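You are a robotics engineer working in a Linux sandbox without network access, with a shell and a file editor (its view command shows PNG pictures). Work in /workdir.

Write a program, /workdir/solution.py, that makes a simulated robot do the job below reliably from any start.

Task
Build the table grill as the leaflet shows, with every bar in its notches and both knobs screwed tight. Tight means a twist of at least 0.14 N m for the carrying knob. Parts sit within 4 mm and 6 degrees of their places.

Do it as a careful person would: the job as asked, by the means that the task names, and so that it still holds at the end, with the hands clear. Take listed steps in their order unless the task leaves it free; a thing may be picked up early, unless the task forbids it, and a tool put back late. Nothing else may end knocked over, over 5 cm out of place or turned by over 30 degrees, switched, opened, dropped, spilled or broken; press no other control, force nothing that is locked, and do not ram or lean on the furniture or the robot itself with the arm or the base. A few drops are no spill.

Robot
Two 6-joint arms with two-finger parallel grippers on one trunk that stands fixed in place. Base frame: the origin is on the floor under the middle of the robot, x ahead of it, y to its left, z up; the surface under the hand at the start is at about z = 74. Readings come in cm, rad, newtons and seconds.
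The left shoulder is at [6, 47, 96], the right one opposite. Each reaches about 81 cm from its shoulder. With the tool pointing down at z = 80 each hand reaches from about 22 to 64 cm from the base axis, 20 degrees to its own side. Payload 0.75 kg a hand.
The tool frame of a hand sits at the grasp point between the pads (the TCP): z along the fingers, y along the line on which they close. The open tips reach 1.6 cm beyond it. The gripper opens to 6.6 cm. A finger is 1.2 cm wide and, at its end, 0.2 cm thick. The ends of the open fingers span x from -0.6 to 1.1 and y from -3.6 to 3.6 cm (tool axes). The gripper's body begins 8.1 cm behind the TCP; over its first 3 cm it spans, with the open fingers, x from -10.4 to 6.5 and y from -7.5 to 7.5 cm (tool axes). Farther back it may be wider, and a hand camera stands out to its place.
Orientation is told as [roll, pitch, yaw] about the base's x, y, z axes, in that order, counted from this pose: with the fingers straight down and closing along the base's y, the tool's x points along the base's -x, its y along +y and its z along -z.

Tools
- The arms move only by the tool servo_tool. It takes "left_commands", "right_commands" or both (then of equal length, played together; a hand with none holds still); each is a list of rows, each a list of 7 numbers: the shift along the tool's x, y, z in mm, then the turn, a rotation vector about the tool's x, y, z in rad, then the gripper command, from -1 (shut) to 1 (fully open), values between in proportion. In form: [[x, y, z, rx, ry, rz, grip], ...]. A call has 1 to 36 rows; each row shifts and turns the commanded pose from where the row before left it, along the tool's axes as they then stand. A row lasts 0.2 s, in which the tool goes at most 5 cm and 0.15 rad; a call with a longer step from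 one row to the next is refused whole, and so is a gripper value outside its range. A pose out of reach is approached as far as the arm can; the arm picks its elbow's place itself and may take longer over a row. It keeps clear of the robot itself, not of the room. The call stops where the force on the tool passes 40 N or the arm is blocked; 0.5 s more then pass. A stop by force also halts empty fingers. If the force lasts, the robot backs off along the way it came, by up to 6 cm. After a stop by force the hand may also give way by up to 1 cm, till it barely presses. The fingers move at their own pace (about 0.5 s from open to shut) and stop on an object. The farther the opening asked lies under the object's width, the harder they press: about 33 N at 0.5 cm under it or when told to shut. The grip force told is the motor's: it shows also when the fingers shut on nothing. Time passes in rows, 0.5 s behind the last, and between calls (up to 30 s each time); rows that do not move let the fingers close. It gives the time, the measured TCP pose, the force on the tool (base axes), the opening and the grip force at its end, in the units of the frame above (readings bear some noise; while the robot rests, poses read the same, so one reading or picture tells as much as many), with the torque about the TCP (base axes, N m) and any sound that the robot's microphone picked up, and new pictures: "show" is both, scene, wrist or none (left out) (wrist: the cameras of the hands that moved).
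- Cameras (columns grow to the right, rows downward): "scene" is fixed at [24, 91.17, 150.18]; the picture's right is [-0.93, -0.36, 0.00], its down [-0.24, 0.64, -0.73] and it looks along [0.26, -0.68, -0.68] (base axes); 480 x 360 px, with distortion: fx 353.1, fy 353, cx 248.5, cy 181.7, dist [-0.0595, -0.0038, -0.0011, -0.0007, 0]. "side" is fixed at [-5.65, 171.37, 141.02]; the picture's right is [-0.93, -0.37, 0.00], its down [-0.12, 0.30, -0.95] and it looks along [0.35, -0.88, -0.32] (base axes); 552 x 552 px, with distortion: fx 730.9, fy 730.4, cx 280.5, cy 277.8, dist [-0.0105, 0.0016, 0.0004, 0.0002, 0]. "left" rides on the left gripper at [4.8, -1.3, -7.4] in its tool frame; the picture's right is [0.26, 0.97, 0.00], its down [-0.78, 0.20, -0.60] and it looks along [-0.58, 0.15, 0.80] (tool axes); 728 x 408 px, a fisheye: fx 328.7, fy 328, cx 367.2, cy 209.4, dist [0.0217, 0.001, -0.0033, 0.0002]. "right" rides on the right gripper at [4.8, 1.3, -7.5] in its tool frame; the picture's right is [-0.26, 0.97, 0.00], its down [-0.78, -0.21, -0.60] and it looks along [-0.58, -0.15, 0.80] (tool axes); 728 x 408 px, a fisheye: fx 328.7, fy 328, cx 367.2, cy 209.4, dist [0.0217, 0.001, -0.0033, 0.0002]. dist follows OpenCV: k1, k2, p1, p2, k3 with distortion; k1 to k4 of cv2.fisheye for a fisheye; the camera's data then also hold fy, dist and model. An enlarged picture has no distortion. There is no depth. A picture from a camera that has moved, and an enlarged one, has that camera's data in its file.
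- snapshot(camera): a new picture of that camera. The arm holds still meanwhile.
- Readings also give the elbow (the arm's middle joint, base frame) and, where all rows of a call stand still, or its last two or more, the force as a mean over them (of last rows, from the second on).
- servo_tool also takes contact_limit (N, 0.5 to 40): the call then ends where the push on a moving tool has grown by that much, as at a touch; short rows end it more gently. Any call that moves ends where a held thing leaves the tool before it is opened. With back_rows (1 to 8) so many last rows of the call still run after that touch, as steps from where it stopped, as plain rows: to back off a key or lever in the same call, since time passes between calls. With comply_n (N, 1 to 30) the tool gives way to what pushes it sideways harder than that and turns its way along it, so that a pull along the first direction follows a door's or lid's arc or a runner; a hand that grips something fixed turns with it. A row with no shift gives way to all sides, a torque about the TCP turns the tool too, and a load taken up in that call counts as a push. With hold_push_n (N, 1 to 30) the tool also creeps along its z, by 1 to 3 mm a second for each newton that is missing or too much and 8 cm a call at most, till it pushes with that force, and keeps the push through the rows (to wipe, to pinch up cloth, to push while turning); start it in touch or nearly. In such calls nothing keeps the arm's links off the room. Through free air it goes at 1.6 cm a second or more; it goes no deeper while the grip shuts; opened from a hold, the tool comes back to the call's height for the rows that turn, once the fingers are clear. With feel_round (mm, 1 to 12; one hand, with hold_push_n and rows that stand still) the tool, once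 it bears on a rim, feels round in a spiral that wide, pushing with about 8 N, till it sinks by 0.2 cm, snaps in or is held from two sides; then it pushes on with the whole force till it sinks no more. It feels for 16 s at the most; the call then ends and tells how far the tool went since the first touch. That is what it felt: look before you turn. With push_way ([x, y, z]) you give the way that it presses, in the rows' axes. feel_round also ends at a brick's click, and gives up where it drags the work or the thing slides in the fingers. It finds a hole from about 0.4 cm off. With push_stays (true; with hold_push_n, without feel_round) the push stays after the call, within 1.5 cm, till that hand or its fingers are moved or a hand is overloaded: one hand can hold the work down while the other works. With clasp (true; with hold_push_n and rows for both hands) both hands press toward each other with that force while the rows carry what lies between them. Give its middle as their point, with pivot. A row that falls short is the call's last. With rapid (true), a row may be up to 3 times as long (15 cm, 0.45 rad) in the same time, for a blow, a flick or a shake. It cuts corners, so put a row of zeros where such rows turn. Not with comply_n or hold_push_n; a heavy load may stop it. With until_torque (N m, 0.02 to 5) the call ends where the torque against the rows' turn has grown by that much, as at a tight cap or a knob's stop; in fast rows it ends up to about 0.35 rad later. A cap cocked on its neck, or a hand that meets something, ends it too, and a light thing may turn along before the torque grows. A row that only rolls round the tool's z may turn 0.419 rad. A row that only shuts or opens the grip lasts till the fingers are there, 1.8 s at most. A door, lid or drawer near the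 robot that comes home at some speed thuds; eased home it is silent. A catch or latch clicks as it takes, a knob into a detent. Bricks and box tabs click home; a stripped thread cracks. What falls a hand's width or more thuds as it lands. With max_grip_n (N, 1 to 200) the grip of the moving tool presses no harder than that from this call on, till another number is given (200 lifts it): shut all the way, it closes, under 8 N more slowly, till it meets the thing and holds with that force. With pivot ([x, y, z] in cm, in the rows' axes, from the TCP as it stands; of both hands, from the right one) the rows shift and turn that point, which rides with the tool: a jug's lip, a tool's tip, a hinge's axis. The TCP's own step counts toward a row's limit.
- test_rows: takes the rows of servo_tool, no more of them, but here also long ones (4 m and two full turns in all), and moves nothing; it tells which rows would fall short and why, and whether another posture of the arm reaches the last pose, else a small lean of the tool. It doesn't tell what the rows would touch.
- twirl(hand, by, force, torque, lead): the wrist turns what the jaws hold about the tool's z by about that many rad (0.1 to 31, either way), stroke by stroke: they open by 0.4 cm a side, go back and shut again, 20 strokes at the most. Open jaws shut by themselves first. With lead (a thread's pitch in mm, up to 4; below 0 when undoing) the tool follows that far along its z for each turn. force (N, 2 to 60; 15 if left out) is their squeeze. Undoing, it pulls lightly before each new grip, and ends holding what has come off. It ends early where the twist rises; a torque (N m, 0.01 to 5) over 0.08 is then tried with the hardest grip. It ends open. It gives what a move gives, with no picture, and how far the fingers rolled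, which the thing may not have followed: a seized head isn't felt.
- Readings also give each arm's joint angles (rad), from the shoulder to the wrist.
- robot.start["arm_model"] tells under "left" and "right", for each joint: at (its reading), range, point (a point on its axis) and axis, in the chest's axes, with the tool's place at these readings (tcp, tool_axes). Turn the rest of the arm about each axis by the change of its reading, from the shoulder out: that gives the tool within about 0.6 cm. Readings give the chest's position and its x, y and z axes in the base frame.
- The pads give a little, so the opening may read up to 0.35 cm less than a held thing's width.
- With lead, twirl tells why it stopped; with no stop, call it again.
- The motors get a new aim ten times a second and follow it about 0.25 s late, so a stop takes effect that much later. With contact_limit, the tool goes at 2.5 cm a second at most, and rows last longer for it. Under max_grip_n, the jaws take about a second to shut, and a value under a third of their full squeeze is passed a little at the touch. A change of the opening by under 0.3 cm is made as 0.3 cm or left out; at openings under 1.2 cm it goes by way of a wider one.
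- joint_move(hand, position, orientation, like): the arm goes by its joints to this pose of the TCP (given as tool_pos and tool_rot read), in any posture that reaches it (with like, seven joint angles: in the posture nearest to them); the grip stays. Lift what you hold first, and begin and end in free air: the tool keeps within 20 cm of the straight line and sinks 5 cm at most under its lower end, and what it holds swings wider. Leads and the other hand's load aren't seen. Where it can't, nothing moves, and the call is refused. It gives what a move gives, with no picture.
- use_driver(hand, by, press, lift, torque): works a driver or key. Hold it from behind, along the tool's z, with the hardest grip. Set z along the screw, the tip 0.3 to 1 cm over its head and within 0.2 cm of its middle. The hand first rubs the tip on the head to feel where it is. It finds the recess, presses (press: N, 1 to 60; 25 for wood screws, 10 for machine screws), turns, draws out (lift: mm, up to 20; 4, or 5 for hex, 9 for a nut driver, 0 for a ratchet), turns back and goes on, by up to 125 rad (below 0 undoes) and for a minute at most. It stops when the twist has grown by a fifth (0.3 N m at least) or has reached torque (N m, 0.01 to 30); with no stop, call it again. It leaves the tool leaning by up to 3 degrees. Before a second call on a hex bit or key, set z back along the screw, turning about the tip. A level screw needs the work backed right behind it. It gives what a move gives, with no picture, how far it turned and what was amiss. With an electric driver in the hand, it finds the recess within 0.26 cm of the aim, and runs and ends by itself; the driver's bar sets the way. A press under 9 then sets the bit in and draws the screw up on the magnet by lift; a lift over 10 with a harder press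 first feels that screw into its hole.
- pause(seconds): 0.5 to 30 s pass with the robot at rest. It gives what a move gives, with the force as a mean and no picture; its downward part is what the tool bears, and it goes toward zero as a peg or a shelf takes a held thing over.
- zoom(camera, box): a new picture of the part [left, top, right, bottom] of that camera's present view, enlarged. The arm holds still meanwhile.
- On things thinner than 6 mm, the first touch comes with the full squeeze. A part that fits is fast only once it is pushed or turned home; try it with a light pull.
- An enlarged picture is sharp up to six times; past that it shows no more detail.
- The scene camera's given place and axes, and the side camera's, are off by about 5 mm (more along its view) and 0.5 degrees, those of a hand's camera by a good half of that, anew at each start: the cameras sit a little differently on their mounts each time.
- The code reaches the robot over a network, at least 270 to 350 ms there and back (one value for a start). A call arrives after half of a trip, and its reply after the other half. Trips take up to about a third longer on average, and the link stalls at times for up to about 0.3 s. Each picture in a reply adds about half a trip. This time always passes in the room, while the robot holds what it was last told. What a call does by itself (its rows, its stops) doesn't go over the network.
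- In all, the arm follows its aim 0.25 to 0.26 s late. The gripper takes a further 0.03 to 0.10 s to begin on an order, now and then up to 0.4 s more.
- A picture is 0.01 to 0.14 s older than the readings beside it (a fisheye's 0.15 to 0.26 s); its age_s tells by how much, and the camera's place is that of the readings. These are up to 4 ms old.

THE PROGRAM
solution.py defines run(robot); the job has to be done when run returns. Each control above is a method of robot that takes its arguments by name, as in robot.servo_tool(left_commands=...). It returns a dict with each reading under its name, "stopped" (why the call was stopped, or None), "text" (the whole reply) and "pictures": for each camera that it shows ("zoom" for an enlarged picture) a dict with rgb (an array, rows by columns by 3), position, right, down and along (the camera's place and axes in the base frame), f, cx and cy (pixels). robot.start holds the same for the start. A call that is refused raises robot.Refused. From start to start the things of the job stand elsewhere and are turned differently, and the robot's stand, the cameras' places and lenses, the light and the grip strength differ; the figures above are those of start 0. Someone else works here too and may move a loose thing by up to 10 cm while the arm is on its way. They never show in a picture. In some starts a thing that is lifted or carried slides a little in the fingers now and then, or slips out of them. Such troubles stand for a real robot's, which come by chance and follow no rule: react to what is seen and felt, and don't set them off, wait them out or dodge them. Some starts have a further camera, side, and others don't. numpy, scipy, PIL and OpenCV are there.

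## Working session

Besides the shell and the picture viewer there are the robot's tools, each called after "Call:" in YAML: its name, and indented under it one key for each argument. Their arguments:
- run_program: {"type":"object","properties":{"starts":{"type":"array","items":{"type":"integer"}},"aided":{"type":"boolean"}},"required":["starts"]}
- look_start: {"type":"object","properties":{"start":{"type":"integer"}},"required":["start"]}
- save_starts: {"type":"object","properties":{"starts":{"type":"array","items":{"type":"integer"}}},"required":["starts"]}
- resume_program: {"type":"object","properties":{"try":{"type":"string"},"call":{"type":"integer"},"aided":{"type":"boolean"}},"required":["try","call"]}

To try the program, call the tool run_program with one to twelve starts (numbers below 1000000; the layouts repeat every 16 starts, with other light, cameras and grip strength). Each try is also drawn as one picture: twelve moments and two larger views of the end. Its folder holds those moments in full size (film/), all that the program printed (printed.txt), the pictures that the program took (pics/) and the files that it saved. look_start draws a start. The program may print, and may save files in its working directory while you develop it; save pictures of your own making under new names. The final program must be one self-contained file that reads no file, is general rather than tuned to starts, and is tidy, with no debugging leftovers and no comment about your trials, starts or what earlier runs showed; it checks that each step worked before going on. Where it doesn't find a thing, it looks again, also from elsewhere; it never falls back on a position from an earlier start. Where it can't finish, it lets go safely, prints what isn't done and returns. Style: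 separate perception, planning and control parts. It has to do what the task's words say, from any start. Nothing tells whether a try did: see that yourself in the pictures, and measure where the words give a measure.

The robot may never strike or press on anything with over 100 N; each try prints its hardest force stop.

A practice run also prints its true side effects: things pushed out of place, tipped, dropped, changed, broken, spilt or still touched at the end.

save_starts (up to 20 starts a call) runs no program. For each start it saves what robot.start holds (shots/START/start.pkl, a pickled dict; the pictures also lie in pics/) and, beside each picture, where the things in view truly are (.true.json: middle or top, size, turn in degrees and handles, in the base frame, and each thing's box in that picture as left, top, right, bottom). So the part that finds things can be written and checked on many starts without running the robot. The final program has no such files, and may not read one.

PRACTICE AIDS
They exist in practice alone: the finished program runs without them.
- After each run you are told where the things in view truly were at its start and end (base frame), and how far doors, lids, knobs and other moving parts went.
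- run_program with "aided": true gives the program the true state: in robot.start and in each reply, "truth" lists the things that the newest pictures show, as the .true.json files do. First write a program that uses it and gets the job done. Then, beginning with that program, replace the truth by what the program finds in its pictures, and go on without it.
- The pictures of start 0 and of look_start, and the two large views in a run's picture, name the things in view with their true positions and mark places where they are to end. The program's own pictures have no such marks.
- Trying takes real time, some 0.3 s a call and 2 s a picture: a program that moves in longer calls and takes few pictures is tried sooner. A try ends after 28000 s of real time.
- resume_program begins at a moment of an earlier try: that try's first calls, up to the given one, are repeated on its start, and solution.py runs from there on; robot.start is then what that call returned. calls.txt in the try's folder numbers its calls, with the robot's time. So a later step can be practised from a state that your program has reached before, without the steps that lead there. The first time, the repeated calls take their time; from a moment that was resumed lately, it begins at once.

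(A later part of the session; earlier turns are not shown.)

```bash
cd /workdir/dev; cat src/80_job.py
```

```text
# ======================================================================================
# The job
# ======================================================================================

# Where the left camera stands and looks in the survey; the right one's are mirrored.
SURVEY = [((28, 48, 112), (45, 56)), ((40, 42, 112), (60, 50)), ((25, 32, 112), (38, 36)),
          ((40, 24, 112), (60, 28)), ((25, 16, 112), (36, 17)), ((27, 4, 114), (45, 0))]
# Views of the firebox for the calibration: azimuth from the shoulder, elevation, distance and roll.
ROUND_TRIP = [(0.7, 1.0, 30, -0.8), (0, 1.2, 32, 0.9), (-0.7, 0.9, 30, 0), (0, 0.75, 30, -1.2), (0.3, 1.1, 26, 1.6)]
PARKING = {side: joints_for(side, pose(FINGERS_DOWN, (30, shoulder[1], 106))) for side, shoulder in SHOULDERS.items()}
# How far a part goes down from where it first meets its seat.
DEPTH = {"brick": 0.6, "cup": 1.0, "gutter": 1.0, "frame": 2.6, "bearer": 1.8, "bar": 1.1, "back plate": 2.2, "knob": 1.2}
PATIENCE = 14
TIGHT = 0.22


class Job:
    def __init__(self, robot):
        self.control = Control(robot)
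        self.arms = self.control.arms
        self.bench = Bench([], None)
        self.gauge = Gauge(self.bench)
        self.plan, self.site, self.fallen = None, None, set()

    # ---- Moving about ------------------------------------------------------------------

    def obstacles(self, arm):
        other = self.control.other(arm)
        return Obstacles(self.bench.but(arm.held, other.held), other.rig.balls(other.q))

    def make_room(self, arm, postures):
        """Sends the other arm aside if it is in the way of these postures."""
        other = self.control.other(arm)
        if ball_gaps(np.concatenate([arm.rig.balls(q) for q in postures]), other.rig.balls(other.q)).min() < 3.0:
            self.go(other, PARKING[other.side])

    def go(self, arm, q):
        """Takes an arm through free air to a posture."""
        if sweep(arm.q, q) < 0.3:
            return
        other = self.control.other(arm)
        way = route(arm.rig, arm.q, q, self.obstacles(arm))
        if way is None and other.held is None and sweep(other.q, PARKING[other.side]) > 3:
            aside = route(other.rig, other.q, PARKING[other.side], self.obstacles(other))
            if aside:
                self.control.follow({other.side: filled(aside)})
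                way = route(arm.rig, arm.q, q, self.obstacles(arm))
        if way is None:
            raise Trouble(f"the {arm.side} arm finds no free way")
        self.control.follow({arm.side: filled(way)}, 3.0 if arm.held else 4.0)

    def open_wide(self, arm):
        if arm.opening < WIDE_OPEN:
            self.control.set_fingers({arm.side: WIDE_OPEN})

    def look(self, arm, eye, target, roll=0.0):
        """A view from the eye at the target, or None where the arm cannot get there."""
        obstacles = self.obstacles(arm)
        postures = [q for q in aimed(arm.side, arm.calibration.mount, np.array(eye, float), np.array(target, float))
                    if tool_pose(arm.side, q)[2, 3] > TABLE + 15 and obstacles.clearance(arm_balls(arm.side, q, WIDE_OPEN)) > 2]
        if not postures:
            return None
        self.go(arm, min(postures, key=lambda q: abs(wrap(q[5] - q[0] - roll)) + 0.3 * abs(q[3])))
        self.open_wide(arm)
        return self.control.picture(arm)

    def overview(self, arm, shift=(0, 0, 0)):
        """Views of the arm's half of the table."""
        other, mirror = self.control.other(arm), (1, np.sign(SHOULDERS[arm.side][1]), 1)
        self.go(other, PARKING[other.side])
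        views = [self.look(arm, np.add(eye, shift) * mirror, np.multiply((x, y, TABLE), mirror)) for eye, (x, y) in SURVEY]
        return [view for view in views if view]

    def look_round(self, arm, target, stations):
        """Yields views of a point from several sides."""
        (x, y, _), sign = SHOULDERS[arm.side] - target, np.sign(SHOULDERS[arm.side][1])
        for azimuth, elevation, distance, roll in stations:
            view = self.look(arm, target + distance * bearing(math.atan2(y, x) + sign * azimuth, elevation), target, sign * roll)
            if view:
                yield view

    # ---- Finding everything ------------------------------------------------------------

    def survey(self):
        """Looks over the table, calibrates both arms on the firebox, and charts the things."""
        views, sightings = [], []
        calibrations = {side: arm.calibration for side, arm in self.arms.items()}
        for arm in self.arms.values():
            new = self.overview(arm)
            arm.calibration.measure_mount(new[:4])
            chart = Chart([arm.calibration.place(view) for view in new][-3:], np.full((len(MAP_X), len(MAP_Y)), 9.0))
            guesses = chart.candidates("firebox", UPRIGHT, 3)
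            seen = sight_firebox(new[-1], [T for score, T in guesses if score > 0.8 * guesses[0][0]], 1.2)
            sightings.append((new[-1], seen))
            T = calibrate(calibrations, agreeing(sightings))
            for view in self.look_round(arm, T[:3, 3] + 3 * UP, ROUND_TRIP):
                new.append(view)
                sightings.append((view, sight_firebox(view, [T], 0.8)))
                T = calibrate(calibrations, agreeing(sightings))
            views += new
        self.bench.things = [Thing("firebox", T)]
        self.take_stock([calibrations[view.side].place(view) for view in views])

    def take_stock(self, views):
        """Charts all things; while a part is missing, looks again from other places."""
        for shift in ((5, 4, -3), (-2, -5, -6), None):
            chart = Chart(views)
            self.bench.things, self.bench.table = chart.take_stock(self.bench.things, self.fallen), chart.table
            if shift is None or not any(chart.missing(kind) for kind, _ in STEPS):
                return
            views = views + [view for arm in self.arms.values() for view in self.overview(arm, shift)]

    def locate(self, arm, thing):
        """Measures a thing in the arm's present view."""
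        lean, tip = (0.05, 0.03) if thing.carrier is self.bench.firebox else (0.03 if thing.carrier else 0.006, 0.006)
        level = pose(thing.T[:3, :3].T @ about(2, yaw_of(thing.T)), thing.shape.centre)
        free = freedom([0.4, 0.4, 0.25], [lean, tip, 0.3 / max(thing.shape.radius, 5.0)], level)
        seen = fit(thing.shape, thing.T, free, [self.control.picture(arm)], self.bench.but(thing), 3)
        if seen.share < 0.35:
            raise Trouble(f"the {thing.kind} is not where it was")
        self.bench.move(thing, seen.T)

    # ---- Taking and leaving ------------------------------------------------------------

    def reach_for(self, arm, thing, grip, width):
        """Measures a thing from close by and sets the open fingers round it."""
        T = thing.T @ grip
        self.make_room(arm, [joints_for(arm.side, shifted(T, up * UP)) for up in (0, 10)])
        self.go(arm, lookout(arm.side, T, self.obstacles(arm)))
        self.open_wide(arm)
        self.locate(arm, thing)
        T = thing.T @ grip
        self.control.set_fingers({arm.side: width + PLAY_TO_TAKE})
        self.go(arm, joints_for(arm.side, shifted(T, 4 * UP)))
        self.control.rehearse(arm, shifted(T, 2.5 * UP), 0.25)
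        self.control.descend(arm, shifted(T, 2.5 * UP), 2.5)
        if np.linalg.norm((arm.T - T)[:3, 3]) > 0.55:
            raise Trouble(f"the fingers do not get round the {thing.kind}")

    def take(self, arm, part, grip):
        self.reach_for(arm, part, grip, PINCHES[part.kind][0])
        hold = inv(arm.T) @ part.T
        self.control.set_fingers({arm.side: 0.0})
        if not arm.grips(part.kind):
            raise Trouble(f"the fingers missed the {part.kind}")
        rise = 2.5 + (DEPTH[part.kind] if part.carrier is self.bench.firebox else 1.4 if part.carrier else 0.0)
        arm.held, arm.hold = part, twist(untwist(hold @ grip) * [1, 0, 1, 0, 1, 0]) @ inv(grip)
        part.carrier = part.seat = None
        self.control.slide(arm, shifted(arm.T, rise * UP))

    def let_go(self, arm, part):
        T, arm.held = arm.T, None
        self.control.set_fingers({arm.side: PINCHES[part.kind][0] + PLAY_TO_LEAVE})
        self.control.slide(arm, shifted(T, 4 * UP))

    def put_down(self, arm, goal):
        part, T = arm.held, goal @ inv(arm.hold)
        self.make_room(arm, [joints_for(arm.side, shifted(T, up * UP)) for up in (0, 8)])
        self.go(arm, joints_for(arm.side, shifted(T, 4 * UP)))
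        self.control.rehearse(arm, shifted(T, 2.2 * UP), 0.2)
        self.control.descend(arm, shifted(T, 2.2 * UP), 2.6)
        self.let_go(arm, part)
        part.T = laid_down(part.T, UPRIGHT)

    # ---- Seating -----------------------------------------------------------------------

    def post_watcher(self, arm, part, postures):
        """Brings the other arm to where it sees the part that this one holds, clear of these postures."""
        watcher = self.control.other(arm)
        obstacles = Obstacles(self.bench.things, np.concatenate([arm.rig.balls(q) for q in postures + [arm.q]]))
        self.go(watcher, best_viewpoint(watcher, arm, part, self.bench, obstacles))
        self.open_wide(watcher)

    def measure(self, arm, part, free):
        """Measures a part by the grill with both cameras; the arm is the one beside it."""
        watcher = self.control.other(arm)
        far = self.control.picture(watcher, window(watcher, part))
        return self.gauge.measure(part, free, self.control.picture(arm), far)

    def measure_held(self, arm):
        part = arm.held
        for slack in (1.0, 3.0):
            seen = self.measure(arm, part, hold_freedom(arm.hold, slack))
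            if seen.share:
                part.T, arm.hold = seen.T, inv(arm.T) @ seen.T
                return
        raise Trouble(f"the {part.kind} is not seen in the hand")

    def seated(self, part, seat):
        middle, height, angle = misplacement(part, self.bench.firebox.T @ seat)
        return middle < 0.28 and height < 0.3 and angle < 0.07

    def seat(self, arm, seat, turn):
        """Lowers the held part into its seat, guided by both cameras."""
        part, depth = arm.held, DEPTH[arm.held.kind]

        def tool_at(x, y, z):
            T = self.bench.firebox.T @ shifted(seat, (x, y, z)) @ turn @ inv(arm.hold)
            if joint_room(joints_for(arm.side, T)) < -0.2:
                raise Trouble(f"the {part.kind} has turned too far in the fingers")
            return T

        postures = [joints_for(arm.side, tool_at(0, 0, z)) for z in (0, depth + 2.0)]
        self.make_room(arm, postures)
        self.go(arm, joints_for(arm.side, tool_at(0, 1.2 * (part.kind == "back plate"), depth + 2.0)))
        self.post_watcher(arm, part, postures)
        self.measure_held(arm)
        for _ in range(5):
            self.control.slide(arm, tool_at(0, 0, depth + 1.6))
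            self.control.rehearse(arm, tool_at(0, 0, depth + 0.6))
            self.measure_held(arm)
            self.control.descend(arm, tool_at(0, 0, depth + 0.6), depth + 0.8)
            self.measure_held(arm)
            if part.kind == "knob":
                return
            if not self.seated(part, seat):
                spiral = [(r * math.cos(a), r * math.sin(a)) for r, a in zip(np.linspace(0, 0.3, 20), np.arange(20) * 0.8)]
                postures = [joints_for(arm.side, tool_at(x, y, -0.4)) for x, y in spiral + [(0, 0)]]
                self.control.follow({arm.side: postures}, 0.15, 0.0)
                self.measure_held(arm)
            if self.seated(part, seat):
                return
        raise Trouble(f"the {part.kind} does not go into its seat")

    def screw(self, arm):
        for _ in range(5):
            reply = self.control.twirl(arm, by=25.0, force=15, torque=TIGHT, lead=1.0)
            if "no stop" not in reply["text"]:
                return

    def confirm(self, arm, part):
        """Checks that a part which has been let go sits in its seat."""
        seen = self.measure(arm, part, freedom(0.15, 0.02, pose(None, part.shape.centre)))
        part.T = seen.T
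        if not (seen.share and self.seated(part, part.seat)):
            part.seat = None
            raise Trouble(f"the {part.kind} did not stay in its seat")

    def deliver(self, plan):
        """Brings the held part to its goal."""
        arm, part = self.arms[plan.side], plan.part
        if plan.seat is None:
            self.put_down(arm, plan.goal @ plan.turn)
        else:
            self.seat(arm, plan.seat, plan.turn)
            if part.kind == "knob":
                self.screw(arm)
            self.let_go(arm, part)
            part.carrier, part.seat = self.bench.firebox, plan.seat
            self.confirm(arm, part)
        self.plan = None

    def carry_out(self, plan):
        self.plan = plan
        self.take(self.arms[plan.side], plan.part, plan.grip)
        self.deliver(plan)

    # ---- Bringing the firebox within reach -----------------------------------------------

    def drag(self, drag):
        firebox, grips, arms = self.bench.firebox, grips_of("firebox"), list(self.arms.values())
        for arm in arms:
            self.reach_for(arm, firebox, grips.poses[drag.rows[arm.side], 0], grips.width[drag.rows[arm.side]])
            if np.linalg.norm((firebox.T - drag.path[0])[:2, 3]) > 1.0:
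                raise Trouble("the firebox has been moved")
        self.control.set_fingers({side: 0.0 for side in self.arms})
        holds = {arm.side: inv(drag.path[0]) @ arm.T for arm in arms}
        path = drag.path
        for _ in range(4):
            self.control.follow({side: [joints_for(side, T @ hold) for T in path] for side, hold in holds.items()}, 0.8, 0.0)
            now = pose_between(*[[apply(T, FINGERTIP) for T in tools] for tools in (holds.values(), [arm.T for arm in arms])])
            self.bench.move(firebox, now)
            lag = drag.path[-1] @ inv(now)
            if np.linalg.norm(apply(lag @ now, firebox.shape.corners) - apply(now, firebox.shape.corners), axis=1).max() < 0.5:
                break
            path = [now, lag @ path[-1]]
        self.control.relax(arms)
        self.control.set_fingers({side: grips.width[row] + PLAY_TO_TAKE for side, row in drag.rows.items()})
        self.control.follow({arm.side: [arm.q, joints_for(arm.side, shifted(arm.T, 4 * UP))] for arm in arms}, 1.0)
        self.go(arms[0], lookout(arms[0].side, now @ holds[arms[0].side], self.obstacles(arms[0])))
        self.open_wide(arms[0])
        self.locate(arms[0], firebox)

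    def bring_firebox(self):
        """Drags the firebox to where the arms reach its seats, unless it stands there already."""
        for _ in range(3):
            if self.site is not None and np.abs(self.bench.firebox.T - self.site)[:2, 3].max() < 1.5:
                return
            drag = plan_drag(self.bench)
            if drag is None:
                break
            for _ in range(8):
                errand = next_errand(self.bench, drag.path)
                if errand is None:
                    break
                self.carry_out(errand)
            self.drag(drag)
        self.site = self.bench.firebox.T

    # ---- The leaflet's steps, and what to do after trouble -----------------------------------

    def assemble(self):
        for kind, seats in STEPS:
            for _ in range(4 * len(seats) + 2):
                if self.bench.vacant(kind):
                    self.carry_out(self.bench.next_transfer(kind, seats))
            if self.bench.vacant(kind):
                raise Trouble(f"a {kind} does not get to its place")

    def inspect(self):
        """Looks the grill over from both sides; returns the parts that are out of their seats."""
        views = []
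        for arm in self.arms.values():
            other = self.control.other(arm)
            self.go(other, PARKING[other.side])
            views += self.look_round(arm, self.bench.firebox.T[:3, 3] + 8 * UP, ROUND_TRIP[:3])
        return self.gauge.displaced(views)

    def withdraw(self):
        """Opens the hands that hold nothing, and lifts both hands clear of what is near."""
        self.control.relax(self.arms.values())
        for arm in self.arms.values():
            if arm.held and not arm.grips(arm.held.kind):
                self.bench.things.remove(arm.held)
                arm.held = None
            if arm.held is None and arm.opening < arm.gap - 0.1:
                self.control.set_fingers({arm.side: max(arm.gap + PLAY_TO_TAKE, 2.0)})
            if self.obstacles(arm).clearance(arm.rig.balls(arm.q)) < 2.5:
                self.control.slide(arm, shifted(arm.T, 5 * UP))

    def recover(self):
        """Finds out how things stand.  A part that is still held gets one more try before it is put back."""
        self.withdraw()
        plan, views = self.plan, []
        if plan:
            arm, spot = self.arms[plan.side], plan.part.middle
            plan.setbacks += 1
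            grips_of(plan.part.kind).cost[plan.row] += 0.4
            if arm.held and plan.setbacks == 1:
                free = self.control.other(arm)
                views = self.overview(free)[-3:] + list(self.look_round(free, self.bench.firebox.middle, ROUND_TRIP[:3]))
                chart = Chart(views, self.bench.table)
                chart.find_carrier("firebox", self.bench.things)
                self.bench.move(self.bench.firebox, chart.known[0].T)
                return
            if arm.held:
                self.put_down(arm, plan.origin)
            self.plan, self.bench.things = None, self.bench.but(plan.part)
            self.fallen.add(plan.part.kind)
            self.go(self.control.other(arm), PARKING[self.control.other(arm).side])
            views += self.look_round(arm, spot, ROUND_TRIP[:3])
        self.take_stock(views + [view for arm in self.arms.values() for view in self.overview(arm)])

    def build(self):
        """Returns the parts that the last look found out of their seats."""
        troubled = False
        for _ in range(PATIENCE):
            try:
                if self.bench.table is None:
                    self.survey()
                elif troubled:
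                    self.recover()
                if self.plan:
                    self.deliver(self.plan)
                self.bring_firebox()
                self.assemble()
                return self.inspect()
            except Trouble as trouble:
                print(f"Trouble: {trouble}.")
                troubled = True
        return []

    def finish(self):
        """Lets go and takes the hands clear."""
        self.withdraw()
        for arm in self.arms.values():
            if arm.held:
                self.put_down(arm, self.plan.origin)
            self.go(arm, PARKING[arm.side])


def run(robot):
    work(Job(robot))


def work(job):
    displaced = job.build()
    job.finish()
    undone = [f"{len(job.bench.vacant(kind))} x {kind} not in place" for kind, _ in STEPS if job.bench.vacant(kind)]
    undone += [f"a {part.kind} out of its seat" for part in displaced]
    print("Not done: " + ", ".join(undone) + "." if undone else "The grill is built.")
```

```bash
cd /workdir/dev; cat src/30_measure.py src/45_gauge.py
```

```text
# ======================================================================================
# Perception: pictures, and measuring a pose by fitting a model's edges to them
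# ======================================================================================

class View:
    """A picture from a hand camera, with its lens, its pose T and what stands in its way."""

    def __init__(self, picture, side, read, gap, balls):
        self.rgb = picture["rgb"]
        self.side, self.read, self.gap, self.balls = side, read, round(gap, 1), balls
        self.size = np.array(self.rgb.shape[1::-1])
        self.lens = picture.get("dist") if picture.get("model") == "fisheye" else None
        self.focal = np.array([picture["f"], picture.get("fy", picture["f"])])
        self.centre = np.array([picture["cx"], picture["cy"]]) + (0.0 if self.lens is None else 0.5)
        self.T = self.mount = np.eye(4)
        self.tone = cv2.GaussianBlur(8 * np.sqrt(self.rgb.astype("f4") + 4), (0, 0), 0.8)
        rng = np.random.default_rng(0)
        spots = rng.uniform(0.2 * self.size, 0.8 * self.size, (400, 2))
        self.noise = max(0.08, float(np.median(self.profiles(spots, unit(rng.normal(size=(400, 2))), 3, 3.0))))

    @property
    def eye(self):
        return self.T[:3, 3]

    def distortion(self, angle):
        return 1 + sum(k * angle ** (2 * i + 2) for i, k in enumerate(self.lens))

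    def pixels(self, X):
        C = (X - self.eye) @ self.T[:3, :3]
        if self.lens is None:
            return C[..., :2] / np.maximum(C[..., 2:], 1e-3) * self.focal + self.centre
        radius = np.hypot(C[..., 0], C[..., 1]) + 1e-9
        angle = np.minimum(np.arctan2(radius, C[..., 2]), 1.5)
        return C[..., :2] * (angle * self.distortion(angle) / radius)[..., None] * self.focal + self.centre

    def rays(self, pixels):
        xy = (pixels - self.centre) / self.focal
        if self.lens is not None:
            radius = np.linalg.norm(xy, axis=1) + 1e-9
            angle = np.minimum(radius / self.distortion(radius / self.distortion(radius)), 1.5)
            xy = xy * (np.tan(angle) / radius)[:, None]
        return unit(np.c_[xy, np.ones(len(xy))]) @ self.T[:3, :3].T

    def frames(self, pixels, margin=4):
        inside = ((pixels > margin) & (pixels < self.size - 1 - margin)).all(-1)
        return inside if self.lens is None else inside & (np.linalg.norm(pixels - self.centre, axis=-1) < 345)

    def shows(self, X, others=()):
        """Which points lie in the picture and behind neither the robot nor one of the other things."""
        shown = self.frames(self.pixels(X))
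        shown[shown] = in_sight(X[shown], self.T @ inv(self.mount), self.mount, self.gap, self.balls, others)
        return shown

    def profiles(self, pixels, normals, reach, length):
        """The strength of an edge across each pixel's normal, at the offsets -reach to reach."""
        tangents = np.c_[-normals[:, 1], normals[:, 0]] * np.reshape(length, (-1, 1))
        across = np.arange(-reach - 1, reach + 2)[None, :, None] * normals[:, None]
        total = 0
        for along in (-1, -0.5, 0, 0.5, 1):
            at = ((pixels + along * tangents)[:, None] + across).astype("f4")
            total = total + cv2.remap(self.tone, at, None, cv2.INTER_LINEAR, borderMode=cv2.BORDER_REPLICATE)
        slope = (total[:, 2:] - total[:, :-2]) / 10
        grey = slope.mean(2)
        return np.sqrt(grey ** 2 + ((slope - grey[..., None]) ** 2).sum(2))


def in_sight(X, tool, mount, gap, balls, others):
    """Which points a hand's camera sees past its own fingers, the other arm's balls and the other things."""
    eye = (tool @ mount)[:3, 3]
    seen = np.ones(len(X), bool)
    bodies = [(fingers(gap), tool, 0.1)] if gap >= 0 else []
    for body, T, grow in bodies + [(thing.shape, thing.T, 0.04) for thing in others]:
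        back = inv(T)
        seen[seen] = ~body.hides(apply(back, eye), apply(back, X[seen]), grow)
    if len(balls):
        rays, centres = X[seen] - eye, balls[:, :3] - eye
        square, dots = (rays * rays).sum(1)[:, None], rays @ centres.T
        along = np.clip(dots / square, 0, 1)
        seen[seen] = ((centres * centres).sum(1) - 2 * along * dots + along ** 2 * square > (balls[:, 3] + 0.1) ** 2).all(1)
    return seen


class Outline:
    """The edge samples of a shape that show in one view, and how they move with the shape."""

    def __init__(self, view, shape, T, others, most=700):
        index = shape.visible(apply(inv(T), view.eye))
        index = index[view.shows(apply(T, shape.points[index]), others)]
        if len(index) > most:
            index = np.random.default_rng(0).choice(index, most, replace=False)
        self.view, self.points = view, shape.points[index]
        self.steps = shape.directions[index] * shape.spacing[index, None]
        self.put(T)

    def __len__(self):
        return len(self.points)

    def put(self, T):
        X = apply(T, self.points)
        self.pixels = self.view.pixels(X)
        tangents = (self.view.pixels(X + 0.02 * self.steps @ T[:3, :3].T) - self.pixels) / 0.02
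        self.length = np.linalg.norm(tangents, axis=1)
        self.normals = unit(np.c_[tangents[:, 1], -tangents[:, 0]])
        shift = np.stack([((self.view.pixels(X + 0.01 * axis) - self.pixels) * self.normals).sum(1) / 0.01
                          for axis in T[:3, :3].T], 1)
        self.jacobian = np.c_[shift, np.cross(self.points, shift)]
        self.weight = np.minimum(1, self.length / 4)

    def profiles(self, reach):
        return self.view.profiles(self.pixels, self.normals, reach, np.clip(self.length / 2, 1, 5))

    def nearest_edges(self, spread):
        """For each sample the offset in pixels of the best edge near by, and its weight."""
        reach = int(3 * spread) + 2
        strength = self.profiles(reach)
        before, here, after = strength[:, :-2], strength[:, 1:-1], strength[:, 2:]
        offset = np.arange(1 - reach, reach) + np.clip(
            0.5 * (before - after) / np.minimum(before - 2 * here + after, -1e-6), -0.5, 0.5)
        clear = np.maximum(here / self.view.noise - 2, 0)
        clear /= clear + 3
        score = np.where((here >= before) & (here > after), clear * np.exp(-0.5 * (offset / spread) ** 2), 0)
        best = np.arange(len(score)), score.argmax(1)
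        return offset[best], np.where(score[best] > 1e-3, clear[best], 0) * self.weight


@dataclass
class Fit:
    """A measured pose, the share of the model's edges found there, and the covariance of its twist."""
    T: np.ndarray
    share: float = 0.0
    count: int = 0
    covariance: np.ndarray = field(default_factory=lambda: np.eye(6))

    def error_at(self, points):
        """The largest standard error among these points of the model."""
        slopes = [np.c_[np.eye(3), np.cross(np.eye(3), point).T] for point in points]
        return max(math.sqrt(np.trace(J @ self.covariance @ J.T)) for J in slopes)


def freedom(shift, turn, frame=None):
    """How a pose may be off: a column for each standard error, given in a frame of the model."""
    spread = np.diag(np.r_[np.broadcast_to(shift, 3), np.broadcast_to(turn, 3)])
    return spread if frame is None else adjoint(frame) @ spread


def search_edges(outlines, T0, free, rng):
    """Anneals toward the pose whose outline lies on the most edges; returns it in standard errors."""
    z, width = np.zeros(free.shape[1]), 1.0
    while True:
        for outline in outlines:
            outline.put(T0 @ twist(free @ z))
        tables, blurs = [], []
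        for outline in outlines:
            J = outline.jacobian @ free
            spread = width * math.sqrt((J * J).sum(1).mean())
            blur = max(0.8, spread / 4)
            reach = int(min(90, 3 * spread + 6 * blur))
            strength = outline.profiles(reach)
            strength = cv2.GaussianBlur(strength / (strength + 1.0 + 3 * outline.view.noise), (0, 1), blur)
            strength -= 0.7 * cv2.GaussianBlur(strength, (0, 1), 6 * blur)
            some = rng.permutation(len(J))[:300]
            tables.append((J[some].astype("f4"), (strength * outline.weight[:, None])[some] * len(J) / len(some), reach))
            blurs.append(blur)
        mean, covariance = np.zeros(len(z)), np.eye(len(z)) * width ** 2
        for _ in range(3):
            trials = rng.multivariate_normal(mean, covariance, 900)
            score = -0.002 * sum(map(len, outlines)) * ((z + trials) ** 2).sum(1)
            for J, strength, reach in tables:
                column = np.clip(np.rint(trials.astype("f4") @ J.T).astype(int) + reach, 0, 2 * reach)
                score += strength[np.arange(len(J)), column].sum(1)
            best = trials[np.argsort(-score)[:30]]
            mean, covariance = best.mean(0), 1.5 * np.cov(best.T) + 1e-4 * width ** 2 * np.eye(len(z))
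        z, width = z + mean, width * 0.45
        if max(blurs) < 1.3:
            return z


def fit(shape, T0, free, views, others=(), tries=2):
    """Measures a shape's pose near T0.  With no tries it only settles on the nearest edges."""
    def outlines_at(T):
        return [outline for outline in (Outline(view, shape, T, others) for view in views) if len(outline) > 5]

    best, first, rng = Fit(T0), outlines_at(T0), np.random.default_rng(0)
    for attempt in range(tries + 1 if first else 0):
        z = search_edges(first, T0, free, rng) if attempt else np.zeros(free.shape[1])
        outlines = outlines_at(T0 @ twist(free @ z)) if attempt else first
        if not outlines:
            continue
        for spread in (3.0, 2.0, 1.4, 1.0, 1.0):
            for outline in outlines:
                outline.put(T0 @ twist(free @ z))
            offset, weight = (np.concatenate(part) for part in zip(*(o.nearest_edges(spread) for o in outlines)))
            J, step = np.concatenate([outline.jacobian for outline in outlines]) @ free, np.zeros(len(z))
            for scale in (1.0, 0.7, 0.5, 0.5):
                robust = weight / (1 + ((offset - J @ step) / (scale * spread)) ** 2) ** 2 / spread ** 2
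                information = J.T @ (J * robust[:, None]) + np.eye(len(z))
                step = np.linalg.solve(information, J.T @ (robust * offset) - z)
            z = z + step
        expected = np.concatenate([outline.weight for outline in outlines])
        share = np.minimum(2 * weight, expected) @ np.exp(-0.5 * (offset / 0.8) ** 2) / expected.sum()
        if share > best.share:
            best = Fit(T0 @ twist(free @ z), share, len(offset), free @ inv(information) @ free.T)
    return best


# ======================================================================================
# Perception: where the arms and their cameras truly are
# ======================================================================================

class Calibration:
    """The errors of one arm: joint offsets, sag under its own weight, and the camera's mount."""
    SPREAD = np.r_[0.02, 0.008, 0.01, 0.03, 0.035, 0.05, [0.0015, 0.003, 0.008, 0.008], [0.04] * 3, [0.003] * 3]

    def __init__(self, side, mount):
        self.side, self.measured_mount, self.errors = side, mount, np.zeros(len(self.SPREAD))

    @property
    def mount(self):
        return self.measured_mount @ twist(self.errors[10:])

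    def offsets(self, q):
        return self.errors[:6] + np.r_[0, self.errors[6:10], 0] * gravity_torques(self.side, q)

    def camera(self, read):
        return tool_pose(self.side, read + self.offsets(read)) @ self.mount

    def place(self, view):
        view.T, view.mount = self.camera(view.read), self.mount
        return view

    def measure_mount(self, views):
        """Finds the camera's place on the hand from the fingers in its pictures."""
        found = []
        for view in views:
            ends = Shape(finger_solids(view.gap, whole=False), 0.12, lambda X: X[:, 2] > (-2.6 + 2.0 * (X[:, 0] > 1.2)))
            gap, balls, view.gap, view.balls = view.gap, view.balls, -1, ()
            seen = fit(ends, view.T @ inv(self.mount), freedom(0.3, 0.005, self.mount), [view])
            view.gap, view.balls = gap, balls
            found.append((seen.share, untwist(inv(self.mount) @ inv(seen.T) @ view.T)))
        top = max(share for share, _ in found)
        if top > 0.4:
            self.measured_mount = self.mount @ twist(np.median([d for share, d in found if share > 0.8 * top], axis=0))


def calibrate(calibrations, sightings):
    """Fits both arms' errors to sightings (view, fit) of the resting firebox; returns its pose."""
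    relative = [inv(view.T) @ seen.T for view, seen in sightings]
    floors = [freedom(0.04, 0.0015, inv(T)) for T in relative]
    weights = [inv(np.linalg.cholesky(2 * seen.covariance + floor @ floor.T))
               for (_, seen), floor in zip(sightings, floors)]
    start = sightings[0][1].T
    spread = np.r_[Calibration.SPREAD, Calibration.SPREAD, 10, 10, 1]

    def misfits(z):
        errors = z * spread
        calibrations["left"].errors, calibrations["right"].errors = np.split(errors[:-3], 2)
        T = upright(start[0, 3] + errors[-3], start[1, 3] + errors[-2], yaw_of(start) + errors[-1])
        return T, np.array([W @ untwist(inv(T) @ calibrations[view.side].camera(view.read) @ Z)
                            for (view, _), Z, W in zip(sightings, relative, weights)])

    z = np.zeros(len(spread))
    for scale in (1000, 30, 8, 5):
        misfit = misfits(z)[1]
        J = np.stack([(misfits(z + 1e-4 * step)[1] - misfit).ravel() / 1e-4 for step in np.eye(len(z))], 1)
        robust = np.repeat(1 / (1 + (misfit ** 2).sum(1) / scale ** 2), 6)
        z = z - np.linalg.solve(J.T @ (J * robust[:, None]) + np.eye(len(z)), J.T @ (robust * misfit.ravel()) + z)
    return misfits(z)[0]


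# ======================================================================================
# Perception: the firebox, and a part against the grill
# ======================================================================================

def sight_firebox(view, poses, slack):
    """The firebox in a view that is not yet calibrated, near one of the poses and either way round."""
    guesses = [T @ upright(0, 0, flip, 0) for T in poses for flip in (0, np.pi)]
    return max((fit(shape_of("firebox"), T, np.c_[freedom([slack, slack, 0.4], [0.02, 0.02, 0.05 * slack]),
                                                  freedom(0.15, 0.015, inv(T) @ view.T)], [view]) for T in guesses),
               key=lambda seen: seen.share)


def agreeing(sightings):
    """The sightings of the firebox that agree with most others on which side is its front."""
    fronts = np.array([seen.T[:3, 1] * seen.share for _, seen in sightings])
    lead = fronts[(fronts @ fronts.sum(0)).argmax()]
    return [sighting for sighting, front in zip(sightings, fronts) if front @ lead > 0]


def hold_freedom(hold, slack=1.0):
    """A held part lies between the pads, but may have slid along them and swung."""
    return freedom([0.25 * slack, 0.1, 0.25 * slack], [0.02, 0.04 * slack, 0.015], inv(hold) @ pose(None, FINGERTIP))


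def misplacement(part, T):
    """How far a part is from a pose: at its middle, in height at its worst corner, and in angle."""
    D = inv(T) @ part.T
    if part.kind in ROUND or D[0, 0] < 0:
        D = D @ upright(0, 0, -yaw_of(D) if part.kind in ROUND else np.pi, 0)
    corners, centre = part.shape.corners, part.shape.centre
    return (np.linalg.norm(apply(D, centre) - centre), np.abs((apply(D, corners) - corners)[:, 2]).max(),
            np.linalg.norm(rotvec(D[:3, :3])))


class Gauge:
    """Measures against the grill as built so far, so that the errors of the arms cancel."""

    def __init__(self, bench):
        self.bench, self.built, self.grill = bench, [], shape_of("firebox")

    def anchor(self, view, part, slack=0.2):
        """The firebox as one view shows it; the part only stands in the way."""
        firebox = self.bench.firebox
        built = [(thing, id(thing.seat)) for thing in self.bench.but(part) if thing.seat is not None]
        if built != self.built:
            self.built, self.grill = built, Shape(firebox.shape.solids + [
                solid.moved(inv(firebox.T) @ thing.T) for thing, _ in built for solid in thing.shape.solids], 0.6)
        T = laid_down(firebox.T, UPRIGHT)
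        free = np.c_[freedom([slack, slack, 0.1], [0.003, 0.003, slack / 20]), freedom(0.05, 0.004, inv(T) @ view.T)]
        return fit(self.grill, T, free, [view], self.bench.but(firebox, *[thing for thing, _ in built]))

    def displaced(self, views):
        """The seated parts that these views show out of their seats, or not at all."""
        firebox, found = self.bench.firebox, []
        for view in views:
            view.T = firebox.T @ inv(self.anchor(view, None, 0.4).T) @ view.T
        for part in [thing for thing in self.bench.things if thing.seat is not None]:
            seen = fit(part.shape, part.T, freedom(0.2, 0.03, pose(None, part.shape.centre)), views, self.bench.but(part))
            middle, height, angle = misplacement(Thing(part.kind, seen.T), firebox.T @ part.seat)
            if seen.count > 100 and (seen.share < 0.3 or middle > 0.36 or height > 0.4 or angle > 0.095):
                found.append(part)
        return found

    def measure(self, part, free, near, far):
        """Fits a part in the far camera's view and then in the near one's, both set right by the grill."""
        anchors = [self.anchor(view, part) for view in (near, far)]
        if anchors[0].share > 0.3:
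            self.bench.move(self.bench.firebox, anchors[0].T)
        far.T = self.bench.firebox.T @ inv(anchors[1].T) @ far.T
        best, floor = Fit(part.T), freedom(0.04, 0.003, pose(None, part.shape.centre))
        for view, anchor in zip((far, near), anchors[::-1]):
            seen = fit(part.shape, best.T, free, [view], self.bench.but(part))
            if anchor.share > 0.3 and seen.share > 0.35 and seen.count > 15:
                best, free = seen, np.linalg.cholesky(9 * seen.covariance + floor @ floor.T)
        return best
```

```bash
cd /workdir/dev; cat src/40_detect.py src/55_views.py
```

```text
# ======================================================================================
# Perception: finding things by their colours on a map of the table
# ======================================================================================

CELL = 0.35
MAP_X, MAP_Y = np.arange(14, 84, CELL), np.arange(-78, 76, CELL)

# Ranges of log(red / green), log(blue / green) and log(green), counted from the table's own.
COLOURS = {
    "table": ((-0.08, 0.07), (-0.08, 0.07), (-1.2, 9)),
    "dark": ((0.06, 0.27), (0.02, 0.22), (-9, -0.45)),
    "steel": ((0.07, 0.40), (-0.03, 0.22), (-1.0, 9)),
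    "white": ((0.07, 0.27), (0.02, 0.22), (-0.3, 9)),
    "wood": ((0.09, 0.65), (-0.48, 0.03), (-1.2, 9)),
    "blue": ((-9, 0.1), (0.22, 9), (-9, 9)),
    "red": ((0.62, 9), (-0.55, 0.15), (-9, 9)),
    "brass": ((0.1, 9), (-9, -0.45), (-9, 9)),
}
COLOUR_OF = {"brick": "wood", "cup": "brass", "gutter": "steel", "frame": "red", "bearer": "steel", "bar": "blue",
             "back plate": "steel", "knob": "wood"}

# What the larger things look like from above: colour, height and rectangles (x0, x1, y0, y1).
PATCHES = {
    "firebox": [(colour, 3.2, [(-12.4, 12.4, -7, 8.4), (-2, 2, -11, -7)]) for colour in ("dark", "other")],
    "leaflet": [("white", 2.0, [(-21, 21, 1, 7)])],
    "rack": [("other", 0.5, [(-4.5, 4.5, -19.4, 2.1)]), ("wood", 2.2, [(-2.8, 2.8, -18.7, 2.1)]),
             ("red", 4.5, [(-6, 6, -4.8, 0.5)])],
}


def patches(kind, rest):
    if kind in PATCHES:
        return PATCHES[kind]
    corners = apply(rest, shape_of(kind).corners)
    (x0, y0, _), (x1, y1, top) = corners.min(0), corners.max(0)
    trim = 0.3 if kind in ("cup", "knob") else 0.1
    return [(COLOUR_OF[kind], 0.85 * top, [(x0 + trim, x1 - trim, y0 + trim, y1 - trim)])]


def stencil(rectangles, yaw):
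    """Weights that add up to one over the turned rectangles and to minus one in a band round them."""
    half = int((np.hypot(*np.abs(rectangles).reshape(-1, 2, 2).max((0, 2))) + 2) / CELL)
    x, y = np.mgrid[-half:half + 1, -half:half + 1] * CELL
    u, v = math.cos(yaw) * x + math.sin(yaw) * y, math.cos(yaw) * y - math.sin(yaw) * x
    outside = np.min([np.maximum(np.maximum(x0 - u, u - x1), np.maximum(y0 - v, v - y1))
                      for x0, x1, y0, y1 in rectangles], 0)
    inner, band = np.clip(0.5 - outside / CELL, 0, 1), np.clip(1.5 - np.abs(outside - 0.95) / CELL, 0, 1)
    return (inner / inner.sum() - 0.7 * band / band.sum()).astype("f4")


class Chart:
    """Some views laid over the table, with all that is already known painted out of them."""
    GRAIN = 4

    def __init__(self, views, table=None):
        self.views, self.known, self.ends, self.open, self.hues = views, [], [], [], []
        for view in views:
            pixels = np.stack(np.meshgrid(*[np.arange(self.GRAIN / 2, n, self.GRAIN) - 0.5 for n in view.size]), -1)
            rays = view.rays(pixels.reshape(-1, 2))
            ends = view.eye + rays * ((view.eye[2] - TABLE) / np.maximum(-rays[:, 2], 0.2))[:, None]
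            shown = view.shows(ends) & ~STAND.hides(view.eye, ends) & (rays[:, 2] < -0.2)
            self.ends.append(ends)
            glare = cv2.resize((view.rgb[..., 1] > 243).astype("f4"), pixels.shape[1::-1], interpolation=cv2.INTER_AREA)
            self.open.append(cv2.erode(shown.reshape(glare.shape).astype("f4"), np.ones((5, 5))) * (1 - 0.7 * glare))
            logs = np.log(cv2.GaussianBlur(view.rgb.astype("f4"), (0, 0), 0.8) + 8)
            hues = logs - logs[..., 1:2] * np.float32([1, 0, 1])
            self.hues.append(hues[..., [0, 2, 1]])
        for side in SHOULDERS:
            self.count_from_table([i for i, view in enumerate(views) if view.side == side])
        self.table = self.outline() if table is None else table

    def count_from_table(self, indices):
        """Takes the table's green, as this camera sees it, for the zero of the hues."""
        if indices:
            half = self.GRAIN // 2
            hues = np.concatenate([self.hues[i][half::self.GRAIN, half::self.GRAIN][self.open[i] > 0.5] for i in indices])
            green = hues[(hues[:, 0] + 0.6 * hues[:, 1] < -0.1) & (hues[:, 0] < 0) & (hues[:, 2] > 4.3)]
            for i in indices:
                self.hues[i] = self.hues[i] - (np.median(green, 0) if len(green) else np.float32([-0.15, -0.12, 5.3]))

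    def paint_out(self, thing):
        self.known.append(thing)
        back = inv(thing.T)
        for view, ends, mask in zip(self.views, self.ends, self.open):
            mask[thing.shape.hides(apply(back, view.eye), apply(back, ends), 0.25).reshape(mask.shape)] = 0

    def evidence(self, colour, height):
        """For each cell at this height, from 1 where it has the colour to -1 where it has not."""
        if colour == "other":
            return -self.evidence("table", height)
        cells = np.stack(np.meshgrid(MAP_X, MAP_Y, [TABLE + height], indexing="ij"), -1)[:, :, 0].astype("f4")
        low, high = np.float32(COLOURS[colour]).T
        total, weights = 0.0, 0.03
        for view, hues, mask in zip(self.views, self.hues, self.open):
            at = view.pixels(cells).astype("f4")
            seen = cv2.remap(hues, at, None, cv2.INTER_LINEAR)
            match = np.clip(0.5 + np.minimum(seen - low, high - seen) / np.float32([0.05, 0.05, 0.3]), 0, 1).prod(2)
            steep = (view.eye[2] - TABLE - height) / np.linalg.norm(cells - view.eye, axis=2)
            weight = cv2.remap(mask, (at + 0.5) / self.GRAIN - 0.5, None, cv2.INTER_NEAREST) * steep ** 4
            total, weights = total + weight * (2 * match - 1), weights + weight
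        return (total / weights).astype("f4")

    def candidates(self, kind, rest, count):
        """The poses, with their scores, at which the map looks most like this kind of thing."""
        layers = [(np.where(self.table > 1.2, self.evidence(colour, height), np.float32(-1)), rectangles)
                  for colour, height, rectangles in patches(kind, rest)]
        radius = shape_of(kind).radius
        yaws = np.arange(0, np.pi if rest is UPRIGHT and kind not in PATCHES else 2 * np.pi, min(0.4, 0.6 / radius))
        best, turn = np.full(layers[0][0].shape, -9, "f4"), np.zeros(layers[0][0].shape)
        for yaw in yaws:
            score = sum(cv2.filter2D(layer, -1, stencil(rectangles, yaw), borderType=cv2.BORDER_CONSTANT)
                        for layer, rectangles in layers) / (1.7 * len(layers))
            best, turn = np.maximum(best, score), np.where(score > best, yaw, turn)
        i, j = np.nonzero(best == ndimage.maximum_filter(best, 7))
        return [(best[i[n], j[n]], upright(MAP_X[i[n]], MAP_Y[j[n]], turn[i[n], j[n]]) @ rest)
                for n in np.argsort(-best[i, j])[:count]]

    def measure(self, shape, T, slack):
        """Fits a shape to the two views that show most of it; returns the better fit."""
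        points = apply(T, shape.points[::1 + len(shape.points) // 60])
        worth = [view.shows(points, self.known).mean() ** 2 / np.linalg.norm(view.eye - points.mean(0)) for view in self.views]
        fits = [fit(shape, T, resting_freedom(shape, T, slack), [self.views[i]], self.known) for i in np.argsort(worth)[-2:]]
        return max(fits, key=lambda seen: seen.share * min(1.0, seen.count / 40))

    def find(self, kind, count, rests=(UPRIGHT,), load=(), slack=0.5, hints=()):
        """Up to count things of a kind that rest on the table in one of these ways, at the hints or elsewhere.

        The load is what each bears, as things in its own frame.
        """
        shape = shape_of(kind)
        if load:
            shape = Shape(shape.solids + [solid.moved(part.T) for part in load for solid in part.shape.solids], 0.6)
        guesses = [(0.6, T, rests[0]) for T in hints] + [
            (score, T @ upright(0, 0, flip, 0), rest) for rest in rests for score, T in self.candidates(kind, rest, count + 4)
            for flip in (0, np.pi)[:1 + (kind == "firebox")] if score > (0.2 if kind in PATCHES else 0.35)]
        rated, found = [], []
        for score, T, rest in guesses:
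            seen = self.measure(shape, T, slack)
            if seen.share > 0.4:
                rating = score + seen.share * (1 + 2 * (kind in PATCHES)) - 0.1 * (rest is not UPRIGHT)
                rated.append((rating, laid_down(seen.T, rest)))
        for rating, T in sorted(rated, key=lambda pair: -pair[0]):
            thing = Thing(kind, T)
            if len(found) < count and rating > 0.85 and not any(overlap(thing, other) for other in self.known):
                self.enter(thing, load)
                found.append(thing)
        return found

    def enter(self, thing, load):
        for new in [thing] + [Thing(part.kind, thing.T @ part.T, thing, part.seat) for part in load]:
            self.paint_out(new)

    def find_carrier(self, kind, before):
        """The firebox, the rack or the leaflet, with all that it bore among the things known before."""
        old = next((thing for thing in before if thing.kind == kind), None)
        if old is None:
            self.find(kind, 1, load=[Thing(*slot) for slot in RACK_SLOTS if kind == "rack"], slack=1.0)
            return
        load = [Thing(part.kind, inv(old.T) @ part.T, None, part.seat) for part in before if part.carrier is old]
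        if not self.find(kind, 1, load=load, slack=1.0, hints=[old.T]):
            self.enter(Thing(kind, old.T), load)

    def find_lodged(self, kind):
        """A part that has dropped into a vacant slot of the rack or onto a vacant seat."""
        places = {"rack": [T for slot_kind, T in RACK_SLOTS if slot_kind == kind], "firebox": dict(STEPS)[kind]}
        shape, best, lodged = shape_of(kind), 0.5, None
        for carrier in self.known:
            for place in places.get(carrier.kind, ()):
                if not any(overlap(Thing(kind, carrier.T @ place), other) for other in self.known if other.kind == kind):
                    seen = self.measure(shape, carrier.T @ place, 0.5)
                    if seen.share > best and seen.count > 30:
                        best, lodged = seen.share, Thing(kind, seen.T, carrier)
        if lodged:
            self.paint_out(lodged)

    def missing(self, kind):
        return len(dict(STEPS)[kind]) - sum(thing.kind == kind for thing in self.known)

    def take_stock(self, before, fallen):
        """Finds all things anew; parts of the fallen kinds, and missing ones, need not stand upright."""
        for kind in ("firebox", "leaflet", "rack"):
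            self.find_carrier(kind, before)
        kinds = sorted(dict(STEPS), key=lambda kind: kind == "gutter")
        for kind in kinds:
            if self.missing(kind) and kind not in PLATES:
                self.find(kind, self.missing(kind), [UPRIGHT] + FALLEN[kind] * (kind in fallen))
        for kind in kinds:
            if self.missing(kind):
                self.find(kind, self.missing(kind), FALLEN[kind])
            if self.missing(kind):
                self.find_lodged(kind)
        return self.known

    def outline(self):
        """For each cell, how far it lies inside the table's outline."""
        labels = ndimage.label(ndimage.binary_opening(self.evidence("table", 0.0) > 0.1, iterations=2))[0]
        sizes = np.bincount(labels.ravel())
        cells = np.argwhere((labels > 0) & (sizes[labels] >= 0.1 * sizes[1:].max()))
        outline = cv2.fillConvexPoly(np.zeros(labels.shape, "u1"), cv2.convexHull(cells[:, ::-1].astype("i4")), 1)
        return ndimage.distance_transform_edt(np.pad(outline, 1))[1:-1, 1:-1] * CELL


def overlap(thing, other):
    """Whether a good part of a thing lies within another's bounds."""
    X = apply(inv(other.T) @ thing.T, thing.shape.points)
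    return other.kind != "firebox" and ((X > other.shape.low - 0.1) & (X < other.shape.high + 0.1)).all(1).mean() > 0.15


def resting_freedom(shape, T, slack):
    """A resting thing may be off in the table's plane; the camera's error adds a little in the rest."""
    return freedom([slack, slack, 0.15], [0.005, 0.005, slack / max(shape.radius, 5.0)], pose(T[:3, :3].T, shape.centre))


def laid_down(T, rest, z=TABLE):
    """The nearest pose in which a thing rests in the given way."""
    flat = T @ inv(rest)
    return upright(flat[0, 3], flat[1, 3], yaw_of(flat), z) @ rest


def information(thing, side, q, mount, gap, balls, others):
    """What the edges that a hand's camera would see of a thing tell about its pose."""
    tool, shape = tool_pose(side, q), thing.shape
    camera = inv(thing.T) @ tool @ mount
    index = shape.visible(camera[:3, 3])
    x, y, z = apply(inv(camera), shape.points[index]).T
    index = index[(np.abs(x) < 1.2 * z) & (np.abs(y) < 0.6 * z)]
    index = index[in_sight(apply(thing.T, shape.points[index]), tool, mount, gap, balls, others)]
    rays = shape.points[index] - camera[:3, 3]
    normals = unit(np.cross(rays, shape.directions[index])) / np.linalg.norm(rays, axis=1, keepdims=True)
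    J = np.c_[normals, np.cross(shape.points[index], normals)] / 0.008
    return J.T @ J


def viewpoints(side, mount, target, obstacles):
    """Free postures from which a hand's camera looks at a point."""
    for azimuth, elevation, distance in itertools.product(np.arange(0, 6.2, 0.35), (0.25, 0.5, 0.75, 1.05), (22, 30)):
        eye = target + distance * bearing(azimuth, elevation)
        if np.linalg.norm(eye - SHOULDERS[side]) < 70:
            natural = sorted(aimed(side, mount, eye, target, 16), key=lambda q: abs(q[3]) + abs(q[5]))
            yield from itertools.islice((q for q in natural[:4] if obstacles.clearance(arm_balls(side, q, WIDE_OPEN)) > 2.5), 1)


def best_viewpoint(watcher, worker, part, bench, obstacles):
    """The posture from which one arm best measures the part that the other holds over the grill."""
    balls, things = arm_balls(worker.side, worker.q, worker.gap), bench.but(part)
    known = np.diag([10.0] * 3 + [400.0] * 3) + 0.3 * information(
        part, worker.side, worker.q, worker.calibration.mount, round(worker.gap, 1), (), things)
    corners = list(itertools.product(*np.c_[part.shape.low, part.shape.high]))
    marks = apply(bench.firebox.T, bench.firebox.shape.points[::12])
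    mount = watcher.calibration.mount

    def doubt(q):
        total = known + information(part, watcher.side, q, mount, WIDE_OPEN, balls, things)
        shown = in_sight(marks, tool_pose(watcher.side, q), mount, WIDE_OPEN, balls, [part]).mean()
        return Fit(part.T, covariance=inv(total)).error_at(corners) / (0.2 + shown) * (1 + sweep(watcher.q, q) / 200)

    postures = list(viewpoints(watcher.side, mount, part.middle - UP, obstacles))
    if obstacles.clearance(arm_balls(watcher.side, watcher.q, WIDE_OPEN)) > 2.0:
        postures.append(watcher.q)
    if not postures:
        raise Trouble(f"there is no place from which to watch the {part.kind}")
    return min(postures, key=doubt)


def window(arm, part):
    """The part of an arm's picture that shows a part and enough of the grill round it."""
    x, y, z = apply(inv(arm.T @ arm.calibration.mount) @ part.T, part.shape.corners).T
    radius = np.hypot(x, y) + 1e-6
    pixels = np.c_[x, y] * (arm.focal * np.arctan2(radius, z) / radius)[:, None] + arm.picture_size / 2
    middle = (pixels.min(0) + pixels.max(0)) / 2
    half = np.minimum(np.maximum(np.ptp(pixels, axis=0) / 2 + 25, 140), arm.picture_size / 2)
    middle = np.clip(middle, half, arm.picture_size - half)
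    return np.r_[middle - half, middle + half]


def lookout(side, T, obstacles):
    """The posture from which the open hand looks at what it is going to grip at T."""
    for back, up in ((8, 3), (8, 6), (10, 0), (4, 6), (12, 6), (4, 3)):
        q = joints_for(side, shifted(T, up * UP - back * T[:3, 2]))
        if joint_room(q) > 0.02 and obstacles.clearance(arm_balls(side, q, WIDE_OPEN)) > 1.0:
            return q
    raise Trouble("there is no room to look before gripping")
```

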